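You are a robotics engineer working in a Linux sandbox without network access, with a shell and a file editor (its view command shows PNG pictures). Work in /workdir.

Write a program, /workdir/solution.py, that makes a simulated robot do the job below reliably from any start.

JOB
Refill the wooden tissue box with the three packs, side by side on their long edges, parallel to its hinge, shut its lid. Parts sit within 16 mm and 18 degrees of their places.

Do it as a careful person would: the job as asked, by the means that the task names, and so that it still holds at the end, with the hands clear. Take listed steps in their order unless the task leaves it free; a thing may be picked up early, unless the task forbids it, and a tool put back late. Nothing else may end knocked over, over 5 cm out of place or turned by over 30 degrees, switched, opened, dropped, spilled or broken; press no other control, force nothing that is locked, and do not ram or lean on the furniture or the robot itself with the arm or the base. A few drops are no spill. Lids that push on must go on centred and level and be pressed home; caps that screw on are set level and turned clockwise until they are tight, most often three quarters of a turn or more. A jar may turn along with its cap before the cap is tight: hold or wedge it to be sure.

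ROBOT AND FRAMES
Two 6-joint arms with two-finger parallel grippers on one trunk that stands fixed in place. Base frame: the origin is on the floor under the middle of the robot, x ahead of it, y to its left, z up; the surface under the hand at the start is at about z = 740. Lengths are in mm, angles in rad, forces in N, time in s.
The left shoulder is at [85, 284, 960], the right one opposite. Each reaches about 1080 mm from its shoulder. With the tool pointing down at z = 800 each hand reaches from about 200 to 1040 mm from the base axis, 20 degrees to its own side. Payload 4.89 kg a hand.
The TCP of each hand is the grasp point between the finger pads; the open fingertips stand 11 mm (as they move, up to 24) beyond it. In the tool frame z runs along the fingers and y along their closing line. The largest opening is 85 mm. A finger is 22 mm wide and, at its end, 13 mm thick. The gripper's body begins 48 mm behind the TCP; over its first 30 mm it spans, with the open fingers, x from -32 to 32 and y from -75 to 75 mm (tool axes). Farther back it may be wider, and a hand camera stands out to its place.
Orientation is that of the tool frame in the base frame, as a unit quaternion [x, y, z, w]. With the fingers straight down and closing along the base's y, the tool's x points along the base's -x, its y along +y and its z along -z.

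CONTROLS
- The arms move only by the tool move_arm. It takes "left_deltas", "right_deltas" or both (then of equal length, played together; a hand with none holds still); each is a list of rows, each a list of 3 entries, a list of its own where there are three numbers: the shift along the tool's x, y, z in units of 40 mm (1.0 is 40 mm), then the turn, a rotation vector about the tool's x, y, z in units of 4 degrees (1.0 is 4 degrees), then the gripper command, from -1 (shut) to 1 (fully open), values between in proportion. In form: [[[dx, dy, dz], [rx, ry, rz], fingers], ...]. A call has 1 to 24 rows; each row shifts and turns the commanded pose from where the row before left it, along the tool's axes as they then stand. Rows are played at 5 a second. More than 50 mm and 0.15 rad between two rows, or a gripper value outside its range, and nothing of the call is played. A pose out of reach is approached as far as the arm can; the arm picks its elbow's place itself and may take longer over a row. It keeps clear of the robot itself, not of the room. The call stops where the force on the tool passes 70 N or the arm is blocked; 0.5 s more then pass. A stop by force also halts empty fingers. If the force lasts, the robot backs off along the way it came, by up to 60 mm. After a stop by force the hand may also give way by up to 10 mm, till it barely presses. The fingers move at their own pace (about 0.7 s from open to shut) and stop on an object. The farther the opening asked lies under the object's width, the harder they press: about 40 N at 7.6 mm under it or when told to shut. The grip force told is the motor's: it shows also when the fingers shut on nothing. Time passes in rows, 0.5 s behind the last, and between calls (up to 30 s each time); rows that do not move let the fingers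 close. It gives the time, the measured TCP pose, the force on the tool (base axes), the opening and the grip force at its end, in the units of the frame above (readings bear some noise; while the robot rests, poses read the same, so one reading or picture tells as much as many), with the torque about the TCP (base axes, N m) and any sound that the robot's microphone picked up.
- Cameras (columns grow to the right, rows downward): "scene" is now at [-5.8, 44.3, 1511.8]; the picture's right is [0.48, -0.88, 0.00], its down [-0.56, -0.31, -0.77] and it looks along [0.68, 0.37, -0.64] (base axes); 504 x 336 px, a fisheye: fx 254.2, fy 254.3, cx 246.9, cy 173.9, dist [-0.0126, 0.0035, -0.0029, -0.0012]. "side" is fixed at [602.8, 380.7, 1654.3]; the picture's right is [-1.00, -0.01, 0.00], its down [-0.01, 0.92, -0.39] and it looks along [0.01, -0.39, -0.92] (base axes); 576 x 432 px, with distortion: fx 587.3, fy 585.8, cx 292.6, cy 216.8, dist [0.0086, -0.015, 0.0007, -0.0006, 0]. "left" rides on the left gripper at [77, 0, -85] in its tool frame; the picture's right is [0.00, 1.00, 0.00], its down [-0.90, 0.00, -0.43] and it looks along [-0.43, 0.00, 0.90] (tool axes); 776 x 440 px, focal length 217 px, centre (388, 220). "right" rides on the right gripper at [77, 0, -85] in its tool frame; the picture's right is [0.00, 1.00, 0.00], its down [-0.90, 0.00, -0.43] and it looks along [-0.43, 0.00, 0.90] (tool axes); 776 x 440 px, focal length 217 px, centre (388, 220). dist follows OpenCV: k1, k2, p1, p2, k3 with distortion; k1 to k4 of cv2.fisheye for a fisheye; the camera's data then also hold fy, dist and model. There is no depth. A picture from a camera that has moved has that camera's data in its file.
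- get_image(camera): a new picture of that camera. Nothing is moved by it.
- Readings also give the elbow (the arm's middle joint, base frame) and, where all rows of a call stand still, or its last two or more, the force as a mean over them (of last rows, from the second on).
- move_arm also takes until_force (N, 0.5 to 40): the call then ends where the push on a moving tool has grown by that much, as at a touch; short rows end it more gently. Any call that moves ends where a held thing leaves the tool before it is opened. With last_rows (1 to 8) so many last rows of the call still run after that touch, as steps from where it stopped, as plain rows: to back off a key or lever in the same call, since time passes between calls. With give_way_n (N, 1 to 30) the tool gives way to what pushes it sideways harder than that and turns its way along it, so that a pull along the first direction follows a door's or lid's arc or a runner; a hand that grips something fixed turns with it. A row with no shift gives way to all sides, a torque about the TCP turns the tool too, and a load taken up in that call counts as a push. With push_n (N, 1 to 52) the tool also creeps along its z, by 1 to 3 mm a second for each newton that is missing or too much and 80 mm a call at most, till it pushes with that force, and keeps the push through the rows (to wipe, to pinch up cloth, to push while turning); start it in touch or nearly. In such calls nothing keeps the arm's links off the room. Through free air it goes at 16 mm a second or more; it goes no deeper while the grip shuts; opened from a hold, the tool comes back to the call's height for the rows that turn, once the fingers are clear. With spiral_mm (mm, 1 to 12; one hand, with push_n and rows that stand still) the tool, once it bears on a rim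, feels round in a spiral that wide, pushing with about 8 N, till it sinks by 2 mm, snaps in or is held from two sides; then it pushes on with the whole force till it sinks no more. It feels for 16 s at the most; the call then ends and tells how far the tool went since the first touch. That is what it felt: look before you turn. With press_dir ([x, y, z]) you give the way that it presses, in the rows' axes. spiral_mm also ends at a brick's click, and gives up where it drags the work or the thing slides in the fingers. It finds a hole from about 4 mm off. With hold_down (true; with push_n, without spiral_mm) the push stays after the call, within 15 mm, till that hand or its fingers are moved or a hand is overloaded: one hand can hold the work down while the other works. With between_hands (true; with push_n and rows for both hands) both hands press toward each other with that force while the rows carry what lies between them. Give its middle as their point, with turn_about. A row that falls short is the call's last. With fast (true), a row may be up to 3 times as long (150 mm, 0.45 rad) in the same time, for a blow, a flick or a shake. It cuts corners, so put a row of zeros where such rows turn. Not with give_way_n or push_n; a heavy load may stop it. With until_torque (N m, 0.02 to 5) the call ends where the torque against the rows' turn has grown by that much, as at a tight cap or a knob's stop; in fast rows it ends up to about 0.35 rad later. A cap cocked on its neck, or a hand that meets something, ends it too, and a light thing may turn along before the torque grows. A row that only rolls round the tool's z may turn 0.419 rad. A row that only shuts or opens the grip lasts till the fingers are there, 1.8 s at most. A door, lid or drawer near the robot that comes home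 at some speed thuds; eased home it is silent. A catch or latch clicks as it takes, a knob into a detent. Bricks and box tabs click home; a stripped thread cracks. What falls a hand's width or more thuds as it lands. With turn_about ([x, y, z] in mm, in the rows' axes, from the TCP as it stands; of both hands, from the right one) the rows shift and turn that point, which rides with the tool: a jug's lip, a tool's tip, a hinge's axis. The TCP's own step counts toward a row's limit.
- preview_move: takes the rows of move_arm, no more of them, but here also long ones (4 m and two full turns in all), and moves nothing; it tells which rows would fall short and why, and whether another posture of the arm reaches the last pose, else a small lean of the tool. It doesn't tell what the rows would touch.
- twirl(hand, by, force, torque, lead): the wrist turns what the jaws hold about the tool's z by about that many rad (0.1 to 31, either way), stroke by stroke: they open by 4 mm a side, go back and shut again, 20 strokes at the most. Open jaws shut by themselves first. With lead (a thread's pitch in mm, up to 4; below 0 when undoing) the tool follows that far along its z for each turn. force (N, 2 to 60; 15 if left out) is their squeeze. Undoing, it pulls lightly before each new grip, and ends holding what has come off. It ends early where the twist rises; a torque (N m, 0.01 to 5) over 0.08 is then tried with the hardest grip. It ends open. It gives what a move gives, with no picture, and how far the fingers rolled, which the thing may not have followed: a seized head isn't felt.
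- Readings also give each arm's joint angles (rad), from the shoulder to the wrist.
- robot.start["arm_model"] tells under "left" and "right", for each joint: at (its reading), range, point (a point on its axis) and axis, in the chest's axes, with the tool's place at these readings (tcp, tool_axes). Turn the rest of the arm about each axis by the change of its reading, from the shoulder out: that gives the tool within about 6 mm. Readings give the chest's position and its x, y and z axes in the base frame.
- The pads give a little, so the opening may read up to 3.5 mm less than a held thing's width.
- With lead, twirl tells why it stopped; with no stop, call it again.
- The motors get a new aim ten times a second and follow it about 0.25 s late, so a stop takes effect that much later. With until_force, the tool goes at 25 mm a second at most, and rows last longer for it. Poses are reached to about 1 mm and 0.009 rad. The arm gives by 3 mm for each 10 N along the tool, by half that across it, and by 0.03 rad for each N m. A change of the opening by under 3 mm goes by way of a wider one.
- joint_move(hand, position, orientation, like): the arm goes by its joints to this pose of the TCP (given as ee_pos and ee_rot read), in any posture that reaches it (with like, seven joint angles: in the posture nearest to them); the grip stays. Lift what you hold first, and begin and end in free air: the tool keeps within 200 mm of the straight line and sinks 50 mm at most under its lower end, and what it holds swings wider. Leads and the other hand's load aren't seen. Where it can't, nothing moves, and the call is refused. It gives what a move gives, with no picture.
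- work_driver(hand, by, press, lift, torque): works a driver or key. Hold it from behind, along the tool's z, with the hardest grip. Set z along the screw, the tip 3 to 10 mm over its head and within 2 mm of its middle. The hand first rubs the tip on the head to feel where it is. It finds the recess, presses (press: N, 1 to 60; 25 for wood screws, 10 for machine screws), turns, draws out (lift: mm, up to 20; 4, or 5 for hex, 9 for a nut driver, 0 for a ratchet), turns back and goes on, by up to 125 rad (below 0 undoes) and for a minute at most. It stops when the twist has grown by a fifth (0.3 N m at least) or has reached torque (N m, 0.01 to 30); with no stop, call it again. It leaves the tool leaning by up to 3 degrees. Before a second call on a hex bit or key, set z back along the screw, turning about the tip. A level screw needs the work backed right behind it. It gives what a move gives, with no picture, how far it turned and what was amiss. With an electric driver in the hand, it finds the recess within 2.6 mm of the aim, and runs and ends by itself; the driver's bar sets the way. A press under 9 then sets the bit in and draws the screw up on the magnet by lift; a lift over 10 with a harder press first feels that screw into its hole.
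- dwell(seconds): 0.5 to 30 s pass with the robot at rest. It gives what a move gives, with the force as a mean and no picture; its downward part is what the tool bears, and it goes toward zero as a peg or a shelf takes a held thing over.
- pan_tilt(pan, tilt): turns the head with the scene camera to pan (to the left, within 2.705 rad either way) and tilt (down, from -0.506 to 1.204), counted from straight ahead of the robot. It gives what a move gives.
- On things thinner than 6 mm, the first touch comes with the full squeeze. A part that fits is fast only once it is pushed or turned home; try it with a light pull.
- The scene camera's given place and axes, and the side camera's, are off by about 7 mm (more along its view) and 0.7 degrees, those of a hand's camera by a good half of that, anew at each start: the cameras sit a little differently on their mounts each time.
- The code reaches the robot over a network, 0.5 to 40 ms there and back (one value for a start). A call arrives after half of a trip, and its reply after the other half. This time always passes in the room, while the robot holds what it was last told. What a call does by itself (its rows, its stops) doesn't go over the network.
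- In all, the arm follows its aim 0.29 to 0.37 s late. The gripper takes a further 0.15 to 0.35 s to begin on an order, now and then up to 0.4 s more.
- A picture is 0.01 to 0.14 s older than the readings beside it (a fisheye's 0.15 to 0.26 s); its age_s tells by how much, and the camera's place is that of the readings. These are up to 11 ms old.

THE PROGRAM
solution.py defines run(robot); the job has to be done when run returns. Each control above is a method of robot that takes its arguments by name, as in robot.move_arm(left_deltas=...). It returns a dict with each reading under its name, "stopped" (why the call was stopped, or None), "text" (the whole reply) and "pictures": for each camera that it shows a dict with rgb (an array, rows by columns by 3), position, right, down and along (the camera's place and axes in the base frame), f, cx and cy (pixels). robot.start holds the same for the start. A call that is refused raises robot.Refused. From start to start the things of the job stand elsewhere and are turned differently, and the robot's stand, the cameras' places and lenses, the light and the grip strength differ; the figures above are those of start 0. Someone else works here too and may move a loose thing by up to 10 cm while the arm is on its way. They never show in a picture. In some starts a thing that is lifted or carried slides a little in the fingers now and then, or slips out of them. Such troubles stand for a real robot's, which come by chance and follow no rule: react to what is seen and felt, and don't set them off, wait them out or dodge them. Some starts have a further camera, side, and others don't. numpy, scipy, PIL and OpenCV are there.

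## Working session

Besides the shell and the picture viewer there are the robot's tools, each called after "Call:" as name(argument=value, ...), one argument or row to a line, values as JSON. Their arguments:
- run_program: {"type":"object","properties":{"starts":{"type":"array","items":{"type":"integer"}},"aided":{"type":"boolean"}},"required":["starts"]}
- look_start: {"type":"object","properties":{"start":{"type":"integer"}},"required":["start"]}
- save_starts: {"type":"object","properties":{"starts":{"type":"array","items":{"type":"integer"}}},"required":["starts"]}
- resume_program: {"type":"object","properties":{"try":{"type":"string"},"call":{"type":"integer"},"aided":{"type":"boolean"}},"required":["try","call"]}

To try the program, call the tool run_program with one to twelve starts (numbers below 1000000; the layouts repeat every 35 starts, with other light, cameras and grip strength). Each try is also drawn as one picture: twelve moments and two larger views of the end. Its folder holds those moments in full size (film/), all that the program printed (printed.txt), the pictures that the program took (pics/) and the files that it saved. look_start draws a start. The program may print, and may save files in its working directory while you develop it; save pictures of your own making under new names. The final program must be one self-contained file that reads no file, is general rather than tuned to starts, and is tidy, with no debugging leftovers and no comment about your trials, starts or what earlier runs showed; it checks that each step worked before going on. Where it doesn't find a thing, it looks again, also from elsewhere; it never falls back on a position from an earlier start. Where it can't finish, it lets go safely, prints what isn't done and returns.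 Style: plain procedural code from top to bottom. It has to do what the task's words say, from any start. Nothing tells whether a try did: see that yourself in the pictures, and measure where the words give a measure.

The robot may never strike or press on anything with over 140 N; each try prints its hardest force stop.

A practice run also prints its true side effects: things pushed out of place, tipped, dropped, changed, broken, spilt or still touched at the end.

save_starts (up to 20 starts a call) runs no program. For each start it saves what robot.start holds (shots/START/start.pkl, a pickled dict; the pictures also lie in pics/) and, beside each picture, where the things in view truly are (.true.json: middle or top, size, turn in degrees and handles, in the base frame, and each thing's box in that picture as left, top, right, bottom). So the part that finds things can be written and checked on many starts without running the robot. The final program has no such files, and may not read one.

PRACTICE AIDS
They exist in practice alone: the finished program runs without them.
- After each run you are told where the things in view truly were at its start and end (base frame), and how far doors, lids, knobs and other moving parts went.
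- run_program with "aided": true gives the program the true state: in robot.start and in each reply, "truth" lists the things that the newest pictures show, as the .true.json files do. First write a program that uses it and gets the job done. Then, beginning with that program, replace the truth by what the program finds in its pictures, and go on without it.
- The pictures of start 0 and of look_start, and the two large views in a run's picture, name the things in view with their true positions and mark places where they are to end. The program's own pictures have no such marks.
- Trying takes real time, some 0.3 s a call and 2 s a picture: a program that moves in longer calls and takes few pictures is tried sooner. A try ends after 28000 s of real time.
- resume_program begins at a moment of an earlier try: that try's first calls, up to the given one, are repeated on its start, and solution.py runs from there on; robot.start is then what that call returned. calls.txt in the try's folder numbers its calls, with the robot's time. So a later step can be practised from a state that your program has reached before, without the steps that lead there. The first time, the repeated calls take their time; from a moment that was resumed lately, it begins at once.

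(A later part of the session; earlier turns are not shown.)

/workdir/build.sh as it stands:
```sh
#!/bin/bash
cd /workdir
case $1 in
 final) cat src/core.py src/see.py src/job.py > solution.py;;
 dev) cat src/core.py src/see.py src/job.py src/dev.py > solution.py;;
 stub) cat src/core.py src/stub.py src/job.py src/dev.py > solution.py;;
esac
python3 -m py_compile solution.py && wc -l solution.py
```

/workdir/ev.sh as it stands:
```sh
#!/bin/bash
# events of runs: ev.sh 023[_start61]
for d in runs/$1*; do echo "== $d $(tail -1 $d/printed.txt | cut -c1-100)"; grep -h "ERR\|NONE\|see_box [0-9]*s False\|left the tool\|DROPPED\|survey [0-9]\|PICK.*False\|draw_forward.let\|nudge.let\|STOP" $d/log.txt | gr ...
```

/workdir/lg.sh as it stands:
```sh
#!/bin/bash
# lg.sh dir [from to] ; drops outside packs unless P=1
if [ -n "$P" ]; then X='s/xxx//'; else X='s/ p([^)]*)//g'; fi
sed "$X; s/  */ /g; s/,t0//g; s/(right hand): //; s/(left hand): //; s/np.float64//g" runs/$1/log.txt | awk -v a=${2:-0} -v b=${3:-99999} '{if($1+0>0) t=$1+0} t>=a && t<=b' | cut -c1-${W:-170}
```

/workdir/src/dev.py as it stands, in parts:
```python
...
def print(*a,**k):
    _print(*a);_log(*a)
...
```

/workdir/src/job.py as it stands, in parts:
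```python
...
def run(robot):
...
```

```bash
cd /workdir && H=8 W=200 ./ev.sh 042; ./lg.sh 042_start123 0 500 | awk '{print}' | grep -o "^ *[0-9.]* [lr] [a-z_.]*\|box([^)]*)" | paste - - | awk '{if($NF!=p) print; p=$NF}' | head -30
```

```text
== runs/042_start123 Done: the three packs are in the box and its lid is shut.
 45.3 r straddle_strip [752 -81 856] e28.4 o56.4/0.0 F2.5 box(711,-44,786,-27) lid -0.0 STOP
 PICK left (880,197,777,86,h73) False
 v18 see_load 1s (7,1,57,-0,t40,h73) overlap 15.6 e5.0 ERR
 DROPPED in(0,40,781,0) p(829,158,780,84) in(-14,-26,798,-85,t90)
 PICK right (689,-55,797,-26,t6,h106) False
 v20 see_pack 4s (688,-56,797,-26,t6,h106) e5.2 ERR all (827,156,779,85,h73)
 298.7 r lower_onto [ 669 -214 804] e13.7 o32.1/34.1 F1.2 in(0,40,781,0) STOP
== runs/042_start131 Done: the three packs are in the box and its lid is shut.
 PICK left (878,106,778,76,t1,h73) False
 DROPPED in(1,40,781,0) in(-16,-18,798,-90,t90) p(939,88,780,-104)
 PICK right (823,-222,794,18,t8,h106) False
 v17 see_pack 2s (823,-222,794,19,t8,h106) e7.8 ERR all (939,84,779,76,h73)
 292.7 r lower_onto [804 -7 808] e17.1 o31.8/32.6 F0.6 in(1,40,781,0) STOP
 PICK left (940,90,778,76,h73) False
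 395.2 l lower_onto [818 -21 813] e11.6 o32.0/26.6 F1.2 in(1,40,781,0) in(-0,3,781,-1) STOP
== runs/042_start135 Done: the three packs are in the box and its lid is shut.
 PICK left (765,139,781,-84,h73) False
 DROPPED in(11,-21,798,-89,t90) in(1,41,781,0) p(983,-29,776,103)
 PICK right (775,-174,798,20,h106) False
 267.6 r lower_onto [700 10 800] e10.7 o32.1/44.3 F1.5 in(1,41,781,0) STOP
 PICK left (987,-29,774,-76,h73) False
 363.5 l lower_onto [696 -25 824] e12.5 o33.8/40.8 F2.1 in(-1,4,781,1) in(1,41,781,0) STOP
== runs/042_start138 Done: the three packs are in the box and its lid is shut.
 PICK right (811,166,779,85,h73) False
 v15 see_load 1s (-13,-2,64,3,t37,h73) overlap 11.6 e9.2 ERR
 DROPPED in(-1,39,781,0) in(10,-24,798,-90,t90) p(878,160,780,-95)
 PICK right (830,-125,794,28,t8,h106) False
 v17 see_pack 4s (829,-126,794,28,t8,h106) e7.8 ERR all (877,158,780,85,h73)
 243.5 r lower_onto [ 724 -253 811] e15.2 o32.3/19.7 F0.1 in(-1,39,781,0) STOP
 276.8 r pick [ 700 -214 914] e2.4 o22.9/0.2 F1.1 in(-1,39,781,0) SLIP
 v23 survey 8s True (843,-139,832,2) lid 104.0 in (-1,39,-51,-1,h73) e0.6 loose (878,160,779,84,h73) (701,-214,776,-60,h73)
 4.3 r survey.travel	box(773,-47,786,-32)
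 44.3 r straddle_strip	box(711,-44,786,-27)
 71.0 r pinch_lightly.set_fingers	box(712,-43,786,-27)
 73.9 r raise_lid	box(711,-44,786,-26)
 77.7 r raise_lid	box(709,-43,786,-26)
box(709,-43,786,-26)	 253.4 l park.travel
box(709,-43,786,-26)	 257.9 r approach_box.travel
box(709,-43,786,-26)	 273.1 r approach_pack.travel
box(709,-43,786,-26)	 280.4 r pick
box(709,-43,786,-26)	 285.5 r pick.set_fingers
box(709,-43,786,-26)	 287.8 r pick
box(709,-43,786,-26)	 293.9 r set_down.travel
box(709,-43,786,-26)	 296.0 r lower_onto
box(709,-43,786,-26)	 301.1 r let_go.set_fingers
box(709,-43,786,-26)	 303.4 r lower_onto.let_go
box(709,-43,786,-26)	 307.7 r approach_box.travel
box(709,-43,786,-26)	 314.2 r approach_pack.travel
box(709,-43,786,-26)	 317.6 r pick
box(709,-43,786,-26)	 322.7 r pick.set_fingers
box(709,-43,786,-26)	 324.7 r pick
box(709,-43,786,-26)	 328.0 r carry_to_box.travel
box(709,-43,786,-26)	 331.8 r stow
box(709,-43,786,-26)	 340.7 r let_go.set_fingers
box(709,-43,786,-26)	 342.8 r stow.let_go
box(709,-43,786,-26)	 344.9 r approach_box.travel
box(709,-43,786,-26)	 353.7 r park.travel
box(709,-43,786,-26)	 359.5 l approach_pack.travel
box(709,-43,786,-26)	 362.8 l pick
box(709,-43,786,-26)	 367.9 l pick.set_fingers
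box(709,-43,786,-26)	 370.1 l pick
```

```bash
cd /workdir && ./build.sh final && cp solution.py final_043.py && grep -c "truth\|pickle\|open(" solution.py
```

```text
1364 solution.py
0
```

Call:
run_program(
  starts=[139,140,141,142,143,144,145,146,147,148,149,150],
)

```text
start 139: the program ran to its end; ended at 281 s after 103 calls; force stops 0; side effects: none; picture: runs/043_start139/film.png
truly, at the start (base frame, mm): wooden tissue box middle [788.0, -216.0, 786.0], turned -157.0 degrees; tissue pack middle [739.0, -70.0, 776.0], turned 160.0 degrees; tissue pack middle [786.0, 64.0, 780.0], turned -93.0 degrees; tissue pack middle [974.0, 1.0, 776.0], turned -51.0 degrees; tissue box lid middle [787.0, -212.0, 829.0], turned to -0.0 degrees (shut 0.0, open 104.0); blue stock tray middle [786.0, 64.0, 748.0], turned -93.0 degrees
truly, at the end (base frame, mm): wooden tissue box middle [706.0, -233.0, 786.0], turned -160.0 degrees; tissue pack middle [717.0, -272.0, 781.0], turned -160.0 degrees; tissue pack middle [707.0, -238.0, 781.0], turned -160.0 degrees; tissue pack middle [692.0, -202.0, 781.0], turned 21.0 degrees; red checked tea towel middle [790.0, 438.0, 759.0]; tissue box lid middle [705.0, -229.0, 829.0], turned to -0.0 degrees (shut 0.0, open 104.0); yellow dish cloth middle [846.0, -514.0, 762.0]; bamboo linen crate middle [850.0, -540.0, 765.0], turned -90.0 degrees
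truly, parts that move: tissue box lid turns from 0 (shut) to 104 (open) degrees: -0 at the start, -0 to 104 on the way, -0 at the end
Done: the three packs are in the box and its lid is shut.

start 140: the program ran to its end; ended at 315 s after 107 calls; force stops 0; side effects: none; picture: runs/043_start140/film.png
truly, at the start (base frame, mm): wooden tissue box middle [707.0, -25.0, 786.0], turned -32.0 degrees; tissue pack middle [607.0, 205.0, 776.0], turned 100.0 degrees; tissue pack middle [768.0, 177.0, 780.0], turned -85.0 degrees; tissue pack middle [834.0, 184.0, 780.0], turned -85.0 degrees; red checked tea towel middle [740.0, 538.0, 759.0]; tissue box lid middle [704.0, -29.0, 829.0], turned to -0.0 degrees (shut 0.0, open 104.0); blue stock tray middle [768.0, 177.0, 748.0], turned -85.0 degrees; pale divider middle [953.0, 410.0, 774.0], turned -90.0 degrees; dark end board middle [985.0, 410.0, 782.0], turned -90.0 degrees; board stand middle [985.0, 410.0, 752.0], turned -90.0 degrees; dark end board middle [1017.0, 410.0, 782.0], turned -90.0 degrees
truly, at the end (base frame, mm): wooden tissue box middle [658.0, -65.0, 786.0], turned -39.0 degrees; tissue pack middle [684.0, -32.0, 781.0], turned -39.0 degrees; tissue pack middle [659.0, -65.0, 781.0], turned 140.0 degrees; tissue pack middle [632.0, -90.0, 781.0], turned -40.0 degrees; red checked tea towel middle [740.0, 538.0, 759.0]; yellow dish cloth middle [796.0, -414.0, 762.0]; bamboo linen crate middle [800.0, -440.0, 765.0], turned -90.0 degrees
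truly, parts that move: tissue box lid turns from 0 (shut) to 104 (open) degrees: -0 at the start, -0 to 104 on the way, -0 at the end
Done: the three packs are in the box and its lid is shut.

start 141: the program ran to its end; ended at 275 s after 100 calls; force stops 0; side effects: none; picture: runs/043_start141/film.png
truly, at the start (base frame, mm): wooden tissue box middle [792.0, -107.0, 786.0], turned -116.0 degrees; tissue pack middle [715.0, 109.0, 780.0], turned -87.0 degrees; tissue pack middle [781.0, 112.0, 780.0], turned -87.0 degrees; tissue pack middle [865.0, 103.0, 780.0], turned 94.0 degrees; tissue box lid middle [788.0, -105.0, 829.0], turned to -0.0 degrees (shut 0.0, open 104.0); red checked tea towel middle [790.0, 438.0, 759.0]; blue stock tray middle [781.0, 112.0, 748.0], turned -88.0 degrees
truly, at the end (base frame, mm): wooden tissue box middle [798.0, -108.0, 786.0], turned -116.0 degrees; tissue pack middle [833.0, -126.0, 781.0], turned -116.0 degrees; tissue pack middle [798.0, -108.0, 781.0], turned -115.0 degrees; tissue pack middle [766.0, -91.0, 781.0], turned 63.0 degrees; red checked tea towel middle [790.0, 438.0, 759.0]; yellow dish cloth middle [846.0, -514.0, 762.0]; bamboo linen crate middle [850.0, -540.0, 765.0], turned -90.0 degrees
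truly, parts that move: tissue box lid turns from 0 (shut) to 104 (open) degrees: -0 at the start, -0 to 104 on the way, -0 at the end
Done: the three packs are in the box and its lid is shut.

start 142: the program ran to its end; ended at 444 s after 131 calls; force stops 0; side effects: none; picture: runs/043_start142/film.png
truly, at the start (base frame, mm): wooden tissue box middle [745.0, -174.0, 786.0], turned -175.0 degrees; tissue pack middle [678.0, 51.0, 780.0], turned -81.0 degrees; tissue pack middle [743.0, 61.0, 780.0], turned -81.0 degrees; tissue pack middle [934.0, 29.0, 776.0], turned -56.0 degrees; tissue box lid middle [745.0, -170.0, 829.0], turned to -0.0 degrees (shut 0.0, open 104.0); yellow dish cloth middle [796.0, -564.0, 762.0]; bamboo linen crate middle [800.0, -590.0, 765.0], turned -90.0 degrees; blue stock tray middle [743.0, 61.0, 748.0], turned -81.0 degrees; red checked tea towel middle [740.0, 388.0, 759.0]
truly, at the end (base frame, mm): wooden tissue box middle [747.0, -184.0, 786.0], turned -173.0 degrees; tissue pack middle [751.0, -226.0, 781.0], turned -174.0 degrees; tissue pack middle [747.0, -189.0, 781.0], turned -173.0 degrees; tissue pack middle [742.0, -151.0, 781.0], turned 6.0 degrees; red checked tea towel middle [740.0, 388.0, 759.0]; yellow dish cloth middle [796.0, -564.0, 762.0]; bamboo linen crate middle [800.0, -590.0, 765.0], turned -90.0 degrees
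truly, parts that move: tissue box lid turns from 0 (shut) to 104 (open) degrees: -0 at the start, -0 to 104 on the way, -0 at the end
Done: the three packs are in the box and its lid is shut.

start 143: the program ran to its end; ended at 438 s after 152 calls; force stops 0; side effects: none; picture: runs/043_start143/film.png
truly, at the start (base frame, mm): wooden tissue box middle [882.0, -151.0, 786.0], turned 76.0 degrees; tissue pack middle [828.0, -16.0, 776.0], turned 151.0 degrees; tissue pack middle [905.0, 120.0, 780.0], turned -90.0 degrees; tissue pack middle [942.0, 250.0, 776.0], turned 0.0 degrees; tissue box lid middle [886.0, -152.0, 829.0], turned to -0.0 degrees (shut 0.0, open 104.0)
truly, at the end (base frame, mm): wooden tissue box middle [879.0, -153.0, 786.0], turned 75.0 degrees; tissue pack middle [840.0, -144.0, 781.0], turned -104.0 degrees; tissue pack middle [911.0, -161.0, 781.0], turned -105.0 degrees; tissue pack middle [874.0, -151.0, 781.0], turned -104.0 degrees
truly, parts that move: tissue box lid turns from 0 (shut) to 104 (open) degrees: -0 at the start, -0 to 104 on the way, -0 at the end
Done: the three packs are in the box and its lid is shut.

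start 144: the program ran to its end; ended at 283 s after 103 calls; force stops 0; side effects: none; picture: runs/043_start144/film.png
truly, at the start (base frame, mm): wooden tissue box middle [736.0, -198.0, 786.0], turned -75.0 degrees; tissue pack middle [666.0, 145.0, 780.0], turned -82.0 degrees; tissue pack middle [754.0, 185.0, 780.0], turned -16.0 degrees; tissue pack middle [724.0, 27.0, 776.0], turned -5.0 degrees; red checked tea towel middle [740.0, 488.0, 759.0]; tissue box lid middle [732.0, -199.0, 829.0], turned to -0.0 degrees (shut 0.0, open 104.0); blue stock tray middle [731.0, 154.0, 748.0], turned -82.0 degrees; pale divider middle [953.0, 360.0, 774.0], turned -90.0 degrees; dark end board middle [985.0, 360.0, 782.0], turned -90.0 degrees
truly, at the end (base frame, mm): wooden tissue box middle [747.0, -194.0, 786.0], turned -75.0 degrees; tissue pack middle [747.0, -193.0, 781.0], turned 104.0 degrees; tissue pack middle [710.0, -205.0, 781.0], turned -76.0 degrees; tissue pack middle [786.0, -183.0, 781.0], turned -75.0 degrees; red checked tea towel middle [740.0, 488.0, 759.0]; yellow dish cloth middle [796.0, -464.0, 762.0]; bamboo linen crate middle [800.0, -490.0, 765.0], turned -90.0 degrees; tissue box lid middle [742.0, -195.0, 829.0], turned to -0.0 degrees (shut 0.0, open 104.0)
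truly, parts that move: tissue box lid turns from 0 (shut) to 104 (open) degrees: -0 at the start, -0 to 104 on the way, -0 at the end
Done: the three packs are in the box and its lid is shut.

start 145: the program ran to its end; ended at 287 s after 100 calls; force stops 0; side effects: none; picture: runs/043_start145/film.png
truly, at the start (base frame, mm): wooden tissue box middle [799.0, -207.0, 786.0], turned -56.0 degrees; tissue pack middle [720.0, 40.0, 776.0], turned -8.0 degrees; tissue pack middle [802.0, 159.0, 780.0], turned -69.0 degrees; tissue pack middle [923.0, -41.0, 776.0], turned -179.0 degrees; tissue box lid middle [795.0, -209.0, 829.0], turned to -0.0 degrees (shut 0.0, open 104.0); blue stock tray middle [802.0, 159.0, 748.0], turned -69.0 degrees; yellow dish cloth middle [846.0, -464.0, 762.0]; red checked tea towel middle [790.0, 488.0, 759.0]; bamboo linen crate middle [850.0, -490.0, 765.0], turned -90.0 degrees; pale divider middle [1003.0, 360.0, 774.0], turned -90.0 degrees; dark end board middle [1035.0, 360.0, 782.0], turned -90.0 degrees
truly, at the end (base frame, mm): wooden tissue box middle [804.0, -202.0, 786.0], turned -56.0 degrees; tissue pack middle [837.0, -179.0, 781.0], turned -56.0 degrees; tissue pack middle [775.0, -220.0, 781.0], turned 124.0 degrees; tissue pack middle [807.0, -198.0, 781.0], turned 124.0 degrees; red checked tea towel middle [790.0, 488.0, 759.0]; yellow dish cloth middle [846.0, -464.0, 762.0]; bamboo linen crate middle [850.0, -490.0, 765.0], turned -90.0 degrees
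truly, parts that move: tissue box lid turns from 0 (shut) to 104 (open) degrees: -0 at the start, -0 to 104 on the way, -0 at the end
Done: the three packs are in the box and its lid is shut.

start 146: the program ran to its end; ended at 361 s after 122 calls; force stops 0; side effects: none; picture: runs/043_start146/film.png
truly, at the start (base frame, mm): wooden tissue box middle [752.0, -156.0, 786.0], turned -19.0 degrees; tissue pack middle [671.0, 56.0, 780.0], turned -84.0 degrees; tissue pack middle [761.0, 79.0, 780.0], turned 170.0 degrees; tissue pack middle [926.0, -46.0, 776.0], turned 47.0 degrees; tissue box lid middle [750.0, -160.0, 829.0], turned to -0.0 degrees (shut 0.0, open 104.0); red checked tea towel middle [740.0, 388.0, 759.0]; blue stock tray middle [737.0, 63.0, 748.0], turned -84.0 degrees
truly, at the end (base frame, mm): wooden tissue box middle [754.0, -146.0, 786.0], turned -19.0 degrees; tissue pack middle [754.0, -145.0, 781.0], turned 162.0 degrees; tissue pack middle [767.0, -108.0, 781.0], turned 161.0 degrees; tissue pack middle [740.0, -181.0, 781.0], turned -20.0 degrees; red checked tea towel middle [740.0, 388.0, 759.0]; yellow dish cloth middle [796.0, -564.0, 762.0]; bamboo linen crate middle [800.0, -590.0, 765.0], turned -90.0 degrees
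truly, parts that move: tissue box lid turns from 0 (shut) to 104 (open) degrees: -0 at the start, -0 to 104 on the way, -0 at the end
Done: the three packs are in the box and its lid is shut.

start 147: the program ran to its end; ended at 290 s after 101 calls; force stops 0; side effects: none; picture: runs/043_start147/film.png
truly, at the start (base frame, mm): wooden tissue box middle [794.0, -200.0, 786.0], turned 143.0 degrees; tissue pack middle [727.0, 153.0, 780.0], turned -96.0 degrees; tissue pack middle [759.0, -32.0, 776.0], turned 169.0 degrees; tissue pack middle [942.0, 81.0, 776.0], turned -83.0 degrees; tissue box lid middle [797.0, -197.0, 829.0], turned to -0.0 degrees (shut 0.0, open 104.0); yellow dish cloth middle [846.0, -464.0, 762.0]; blue stock tray middle [792.0, 147.0, 748.0], turned -96.0 degrees; red checked tea towel middle [790.0, 488.0, 759.0]
truly, at the end (base frame, mm): wooden tissue box middle [789.0, -209.0, 786.0], turned 144.0 degrees; tissue pack middle [787.0, -210.0, 781.0], turned 143.0 degrees; tissue pack middle [765.0, -242.0, 781.0], turned 143.0 degrees; tissue pack middle [808.0, -181.0, 781.0], turned -35.0 degrees; red checked tea towel middle [790.0, 488.0, 759.0]; yellow dish cloth middle [846.0, -464.0, 762.0]; bamboo linen crate middle [850.0, -490.0, 765.0], turned -90.0 degrees
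truly, parts that move: tissue box lid turns from 0 (shut) to 104 (open) degrees: -0 at the start, -0 to 104 on the way, -0 at the end
Done: the three packs are in the box and its lid is shut.

start 148: the program ran to its end; ended at 268 s after 98 calls; force stops 0; side effects: none; picture: runs/043_start148/film.png
truly, at the start (base frame, mm): wooden tissue box middle [827.0, -131.0, 786.0], turned 100.0 degrees; tissue pack middle [681.0, 40.0, 776.0], turned 85.0 degrees; tissue pack middle [745.0, 183.0, 780.0], turned -89.0 degrees; tissue pack middle [811.0, 184.0, 780.0], turned -89.0 degrees; red checked tea towel middle [790.0, 538.0, 759.0]; tissue box lid middle [831.0, -131.0, 829.0], turned to -0.0 degrees (shut 0.0, open 104.0); blue stock tray middle [745.0, 183.0, 748.0], turned -89.0 degrees; pale divider middle [1003.0, 410.0, 774.0], turned -90.0 degrees; dark end board middle [1035.0, 410.0, 782.0], turned -90.0 degrees; yellow dish cloth middle [846.0, -414.0, 762.0]
truly, at the end (base frame, mm): wooden tissue box middle [818.0, -135.0, 786.0], turned 100.0 degrees; tissue pack middle [777.0, -140.0, 781.0], turned 100.0 degrees; tissue pack middle [814.0, -137.0, 781.0], turned -80.0 degrees; tissue pack middle [852.0, -133.0, 781.0], turned -81.0 degrees; red checked tea towel middle [790.0, 538.0, 759.0]; yellow dish cloth middle [846.0, -414.0, 762.0]; bamboo linen crate middle [850.0, -440.0, 765.0], turned -90.0 degrees
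truly, parts that move: tissue box lid turns from 0 (shut) to 104 (open) degrees: -0 at the start, -0 to 104 on the way, -0 at the end
Done: the three packs are in the box and its lid is shut.

start 149: the program ran to its end; ended at 340 s after 118 calls; force stops 0; side effects: none; picture: runs/043_start149/film.png
truly, at the start (base frame, mm): wooden tissue box middle [797.0, -124.0, 786.0], turned 135.0 degrees; tissue pack middle [715.0, 207.0, 780.0], turned -81.0 degrees; tissue pack middle [780.0, 218.0, 780.0], turned -81.0 degrees; tissue pack middle [922.0, 61.0, 776.0], turned 48.0 degrees; tissue box lid middle [800.0, -121.0, 829.0], turned to -0.0 degrees (shut 0.0, open 104.0); red checked tea towel middle [740.0, 538.0, 759.0]; blue stock tray middle [780.0, 218.0, 748.0], turned -81.0 degrees
truly, at the end (base frame, mm): wooden tissue box middle [787.0, -135.0, 786.0], turned 136.0 degrees; tissue pack middle [758.0, -163.0, 781.0], turned 136.0 degrees; tissue pack middle [783.0, -137.0, 781.0], turned -45.0 degrees; tissue pack middle [811.0, -111.0, 781.0], turned -45.0 degrees; red checked tea towel middle [740.0, 538.0, 759.0]; yellow dish cloth middle [796.0, -414.0, 762.0]; bamboo linen crate middle [800.0, -440.0, 765.0], turned -90.0 degrees
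truly, parts that move: tissue box lid turns from 0 (shut) to 104 (open) degrees: -0 at the start, -0 to 104 on the way, -0 at the end
Done: the three packs are in the box and its lid is shut.

start 150: the program ran to its end; ended at 384 s after 117 calls; force stops 0; side effects: none; picture: runs/043_start150/film.png
truly, at the start (base frame, mm): wooden tissue box middle [709.0, -169.0, 786.0], turned -23.0 degrees; tissue pack middle [675.0, 131.0, 780.0], turned -104.0 degrees; tissue pack middle [772.0, -52.0, 776.0], turned 176.0 degrees; tissue pack middle [953.0, 2.0, 776.0], turned 87.0 degrees; tissue box lid middle [707.0, -173.0, 829.0], turned to -0.0 degrees (shut 0.0, open 104.0); blue stock tray middle [740.0, 115.0, 748.0], turned -104.0 degrees; red checked tea towel middle [740.0, 438.0, 759.0]
truly, at the end (base frame, mm): wooden tissue box middle [711.0, -159.0, 786.0], turned -22.0 degrees; tissue pack middle [725.0, -121.0, 781.0], turned 158.0 degrees; tissue pack middle [716.0, -158.0, 781.0], turned 158.0 degrees; tissue pack middle [697.0, -191.0, 781.0], turned -22.0 degrees; red checked tea towel middle [740.0, 438.0, 759.0]; yellow dish cloth middle [796.0, -514.0, 762.0]; bamboo linen crate middle [800.0, -540.0, 765.0], turned -90.0 degrees
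truly, parts that move: tissue box lid turns from 0 (shut) to 104 (open) degrees: -0 at the start, -0 to 104 on the way, -0 at the end
Done: the three packs are in the box and its lid is shut.
```

```bash
cd /workdir; ls runs/043_start139 runs/043_start139/film | head -40; head -c 1500 runs/043_start139/calls.txt; echo; cat > chk.py <<'E'
import numpy as np
D={139:((706,-233,-160),[(717,-272,-160),(707,-238,-160),(692,-202,21)]),
140:((658,-65,-39),[(684,-32,-39),(659,-65,140),(632,-90,-40)]),
141:((798,-108,-116),[(833,-126,-116),(798,-108,-115),(766,-91,63)]),
142:((747,-184,-173),[(751,-226,-174),(747,-189,-173),(742,-151,6)]),
143:((879,-153,75),[(840,-144,-104),(911,-161,-105),(874,-151,-104)]),
144:((747,-194,-75),[(747,-193,104),(710,-205,-76),(786,-183,-75)]),
145:((804,-202,-56),[(837,-179,-56),(775,-220,124),(807,-198,124)]),
146:((754,-146,-19),[(754,-145,162),(767,-108,161),(740,-181,-20)]),
147:((789,-209,144),[(787,-210,143),(765,-242,143),(808,-181,-35)]),
148:((818,-135,100),[(777,-140,100),(814,-137,-80),(852,-133,-81)]),
149:((787,-135,136),[(758,-163,136),(783,-137,-45),(811,-111,-45)]),
150:((711,-159,-22),[(725,-121,158),(716,-158,158),(697,-191,-22)])}
for k,(b,P) in D.items():
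    a=np.radians(b[2]);R=np.array([[np.cos(a),np.sin(a)],[-np.sin(a),np.cos(a)]])
    print(k,sorted([(int(round((R@(np.subtract(p[:2],b[:2])))[1])),int(round((R@(np.subtract(p[:2],b[:2])))[0])),(p[2]-b[2]+90)%180-90) for p in P]))
E
python3 chk.py
```

```text
runs/043_start139:
calls.txt
film
film.png
pics
printed.txt
solution.py

runs/043_start139/film:
00_0s.png
01_35s.png
02_51s.png
03_67s.png
04_88s.png
05_100s.png
06_118s.png
07_135s.png
08_175s.png
09_212s.png
10_240s.png
11_281s.png
1 0.1 s get_image
2 0.6 s get_image
3 3.9 s move_arm
4 7.0 s move_arm
5 7.0 s get_image
6 7.3 s get_image
7 27.3 s move_arm
8 30.1 s move_arm
9 30.1 s get_image
10 35.3 s move_arm
11 35.3 s get_image
12 40.1 s move_arm
13 40.2 s get_image
14 44.8 s move_arm
15 47.1 s move_arm
16 49.3 s move_arm
17 50.8 s move_arm
18 52.2 s move_arm
19 53.7 s dwell
20 56.0 s move_arm
21 57.5 s dwell
22 59.9 s move_arm
23 61.5 s dwell
24 62.9 s move_arm
25 66.6 s move_arm
26 68.8 s move_arm
27 70.5 s move_arm
28 73.3 s move_arm
29 73.4 s get_image
30 81.7 s move_arm
31 81.7 s get_image
32 88.4 s move_arm
33 91.0 s move_arm
34 93.5 s move_arm
35 95.5 s move_arm
36 95.5 s get_image
37 99.6 s move_arm
38 99.6 s get_image
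39 100.7 s get_image
40 105.0 s move_arm
41 109.3 s move_arm
42 111.9 s move_arm
43 114.1 s move_arm
44 116.2 s move_arm
45 118.2 s move_arm
46 118.2 s get_image
47 127.4 s move_arm
48 130.7 s move_arm
49 135.3 s move_arm
50 136.2 s move_arm
51 138.0 s move_arm
52 140.4 s move_arm
53 145.1 s move_arm
54 145.1 s get_image
55 152.5 s move_arm
56 152.5 s get_image
57 163.9 s move_arm
58 166.5 s move_arm
59 169.0 s move_arm
60 171.2 s move_arm
61 171.2 s get_image
62 175.1 s move_arm
63 175.1 s get_image
64 175.7 s get_image
65 179.0 s move_arm
66 183.3 s move_arm
67 185.6 s move_arm
68 187.6 s move_arm
69 189.7 s move_arm
70 191.7 s move_arm
71 191.7 s get_image
72 199.7 s move_arm
73 206.1 s move_arm
74 206.1 s get_image
75 209.1 s move_arm
76 211.7 s move_arm
77 214.2 s move_arm
78
139 [(-34, 3, 1), (5, 1, 0), (40, 3, 0)]
140 [(-36, -4, -1), (1, 1, -1), (42, -1, 0)]
141 [(-36, -1, -1), (0, 0, 1), (39, 1, 0)]
142 [(-33, 1, -1), (5, 1, 0), (42, 1, -1)]
143 [(-33, 1, 0), (5, 1, 1), (40, -1, 1)]
144 [(-39, 1, -1), (0, -1, -1), (41, -1, 0)]
145 [(-34, -1, 0), (5, -2, 0), (40, -1, 0)]
146 [(-38, -2, -1), (1, 0, 1), (40, 0, 0)]
147 [(-34, 1, 1), (2, 1, -1), (41, 0, -1)]
148 [(-34, -4, -1), (4, -1, 0), (41, 2, 0)]
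149 [(-34, -1, -1), (4, 1, -1), (40, 1, 0)]
150 [(-35, -1, 0), (3, 4, 0), (40, -1, 0)]
```

View /workdir/runs/043_start139/film.png

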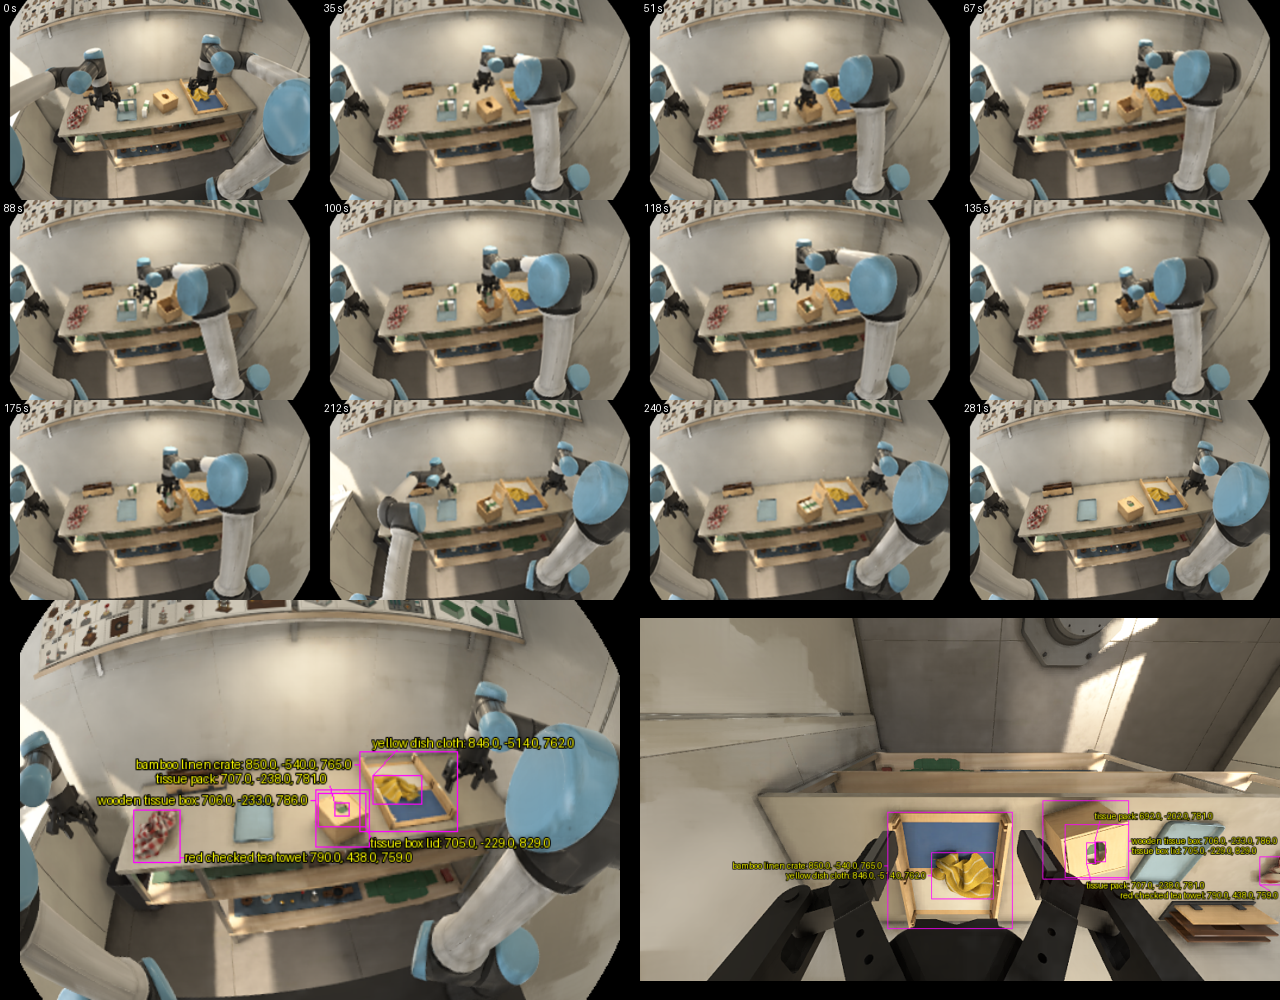

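```bash
cd /workdir && cmp solution.py runs/043_start139/solution.py && echo same && ls runs/043_start139/pics | head -12 && cat runs/043_start139/pics/$(ls runs/043_start139/pics | grep json | sed -n 3p) | head -c 700; echo; for s in $(seq 139 150); do echo "$s: $(ls runs/043_start$s/pics | grep -c png) pics; $(cat runs/043_start$s/printed.txt | head -3); $(grep -v 'move_arm$\|get_image$\|dwell$' runs/043_start$s/calls.txt | head -3)"; done
```

```text
same
000_left.json
000_left.png
000_right.json
000_right.png
000_scene.json
000_scene.png
000_side.json
000_side.png
001_left.json
001_left.png
002_right.json
002_right.png
{"position": [1.8, -15.6, 1506.8], "right": [-0.1758, -0.9844, 0.0], "down": [-0.6669, 0.1191, -0.7355], "along": [0.7241, -0.1293, -0.6775], "f": 254.2, "cx": 246.9, "cy": 173.9, "fy": 254.3, "dist": [-0.0126, 0.0035, -0.0029, -0.0012], "model": "fisheye", "age_s": 0.169}
139: 29 pics; Done: the three packs are in the box and its lid is shut.; 
140: 29 pics; Done: the three packs are in the box and its lid is shut.; 
141: 28 pics; Done: the three packs are in the box and its lid is shut.; 
142: 38 pics; Done: the three packs are in the box and its lid is shut.; 
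143: 39 pics; Done: the three packs are in the box and its lid is shut.; 
144: 28 pics; Done: the three packs are in the box and its lid is shut.; 
145: 28 pics; Done: the three packs are in the box and its lid is shut.; 
146: 35 pics; Done: the three packs are in the box and its lid is shut.; 
147: 28 pics; Done: the three packs are in the box and its lid is shut.; 
148: 28 pics; Done: the three packs are in the box and its lid is shut.; 
149: 33 pics; Done: the three packs are in the box and its lid is shut.; 
150: 31 pics; Done: the three packs are in the box and its lid is shut.; 
```

```bash
cd /workdir && cat > mont.py <<'E'
import sys,glob,cv2,numpy as np,json
def mont(run,a,b,out,cols=6,w=300):
    fs=[f for f in sorted(glob.glob(f'runs/{run}/pics/*.png')) if a<=int(f.split('/')[-1][:3])<=b]
    ims=[]
    for f in fs:
        im=cv2.imread(f)[20:400,138:638];im=cv2.resize(im,(w,int(w*380/500)),interpolation=cv2.INTER_AREA)
        p=json.load(open(f[:-3]+'json'))['position']
        cv2.putText(im,run[-3:]+' '+f.split('/')[-1][:5]+f' {p[0]:.0f},{p[1]:.0f},{p[2]:.0f}',(3,14),0,0.45,(0,0,255),1,cv2.LINE_AA);ims.append(im)
    return ims
ims=[]
for a in sys.argv[2:]:
    r,x,y=a.split(':');ims+=mont(r,int(x),int(y),None)
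n=6
while len(ims)%n: ims.append(ims[0]*0)
cv2.imwrite(sys.argv[1],np.vstack([np.hstack(ims[i:i+n]) for i in range(0,len(ims),n)]))
E
python3 mont.py pics/m1.png 043_start139:3:8 043_start140:3:8
python3 mont.py pics/m2.png 043_start142:5:40
python3 mont.py pics/m3.png 043_start143:5:40
```

```text
(no output)
```

View /workdir/pics/m1.png

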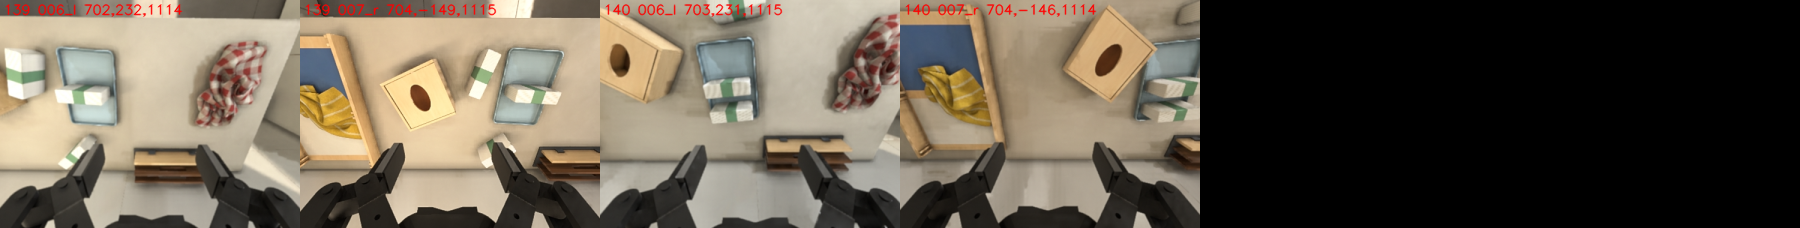

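View /workdir/pics/m2.png

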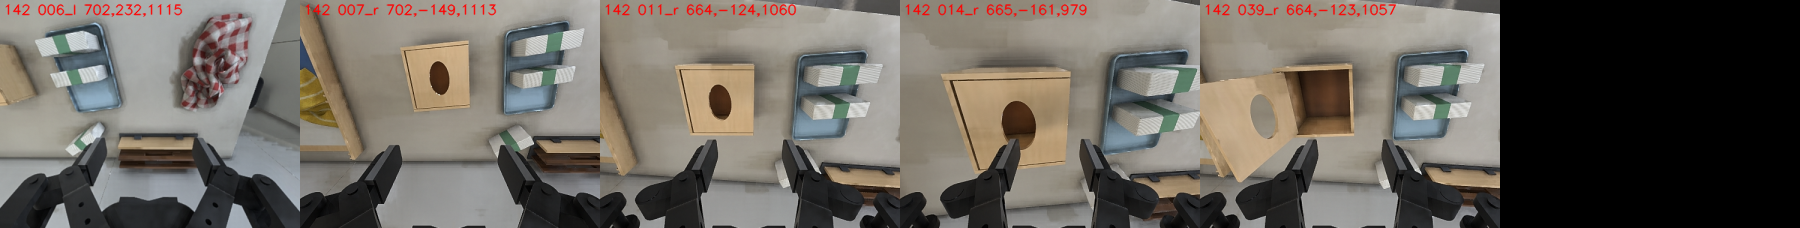

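View /workdir/pics/m3.png

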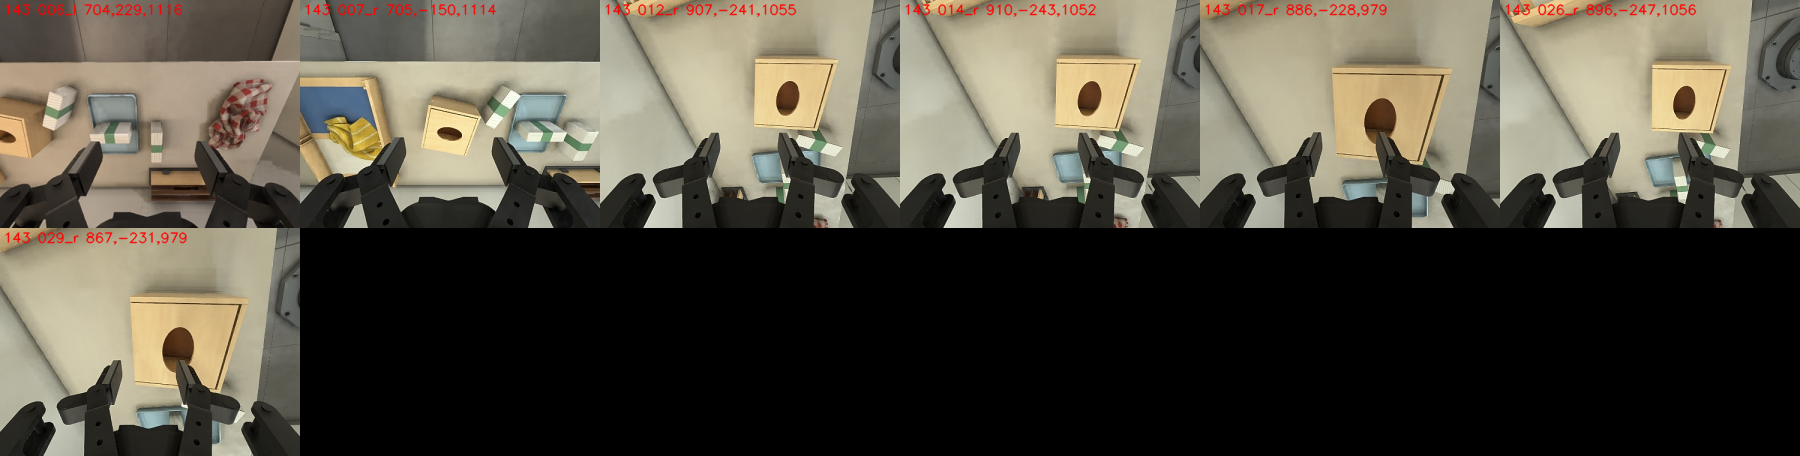

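```bash
cd /workdir && python3 mont.py pics/m1.png 043_start139:7:45 043_start140:7:48
python3 mont.py pics/m2.png 043_start142:39:400
python3 mont.py pics/m3.png 043_start143:30:400; ls runs/043_start139/pics | grep png | tr '\n' ' ' | cut -c1-300
```

```text
000_left.png 000_right.png 000_scene.png 000_side.png 001_left.png 002_right.png 006_left.png 007_right.png 011_right.png 014_right.png 016_right.png 038_right.png 041_right.png 048_right.png 051_right.png 052_right.png 062_right.png 073_right.png 075_right.png 081_right.png 084_right.png 085_right.
```

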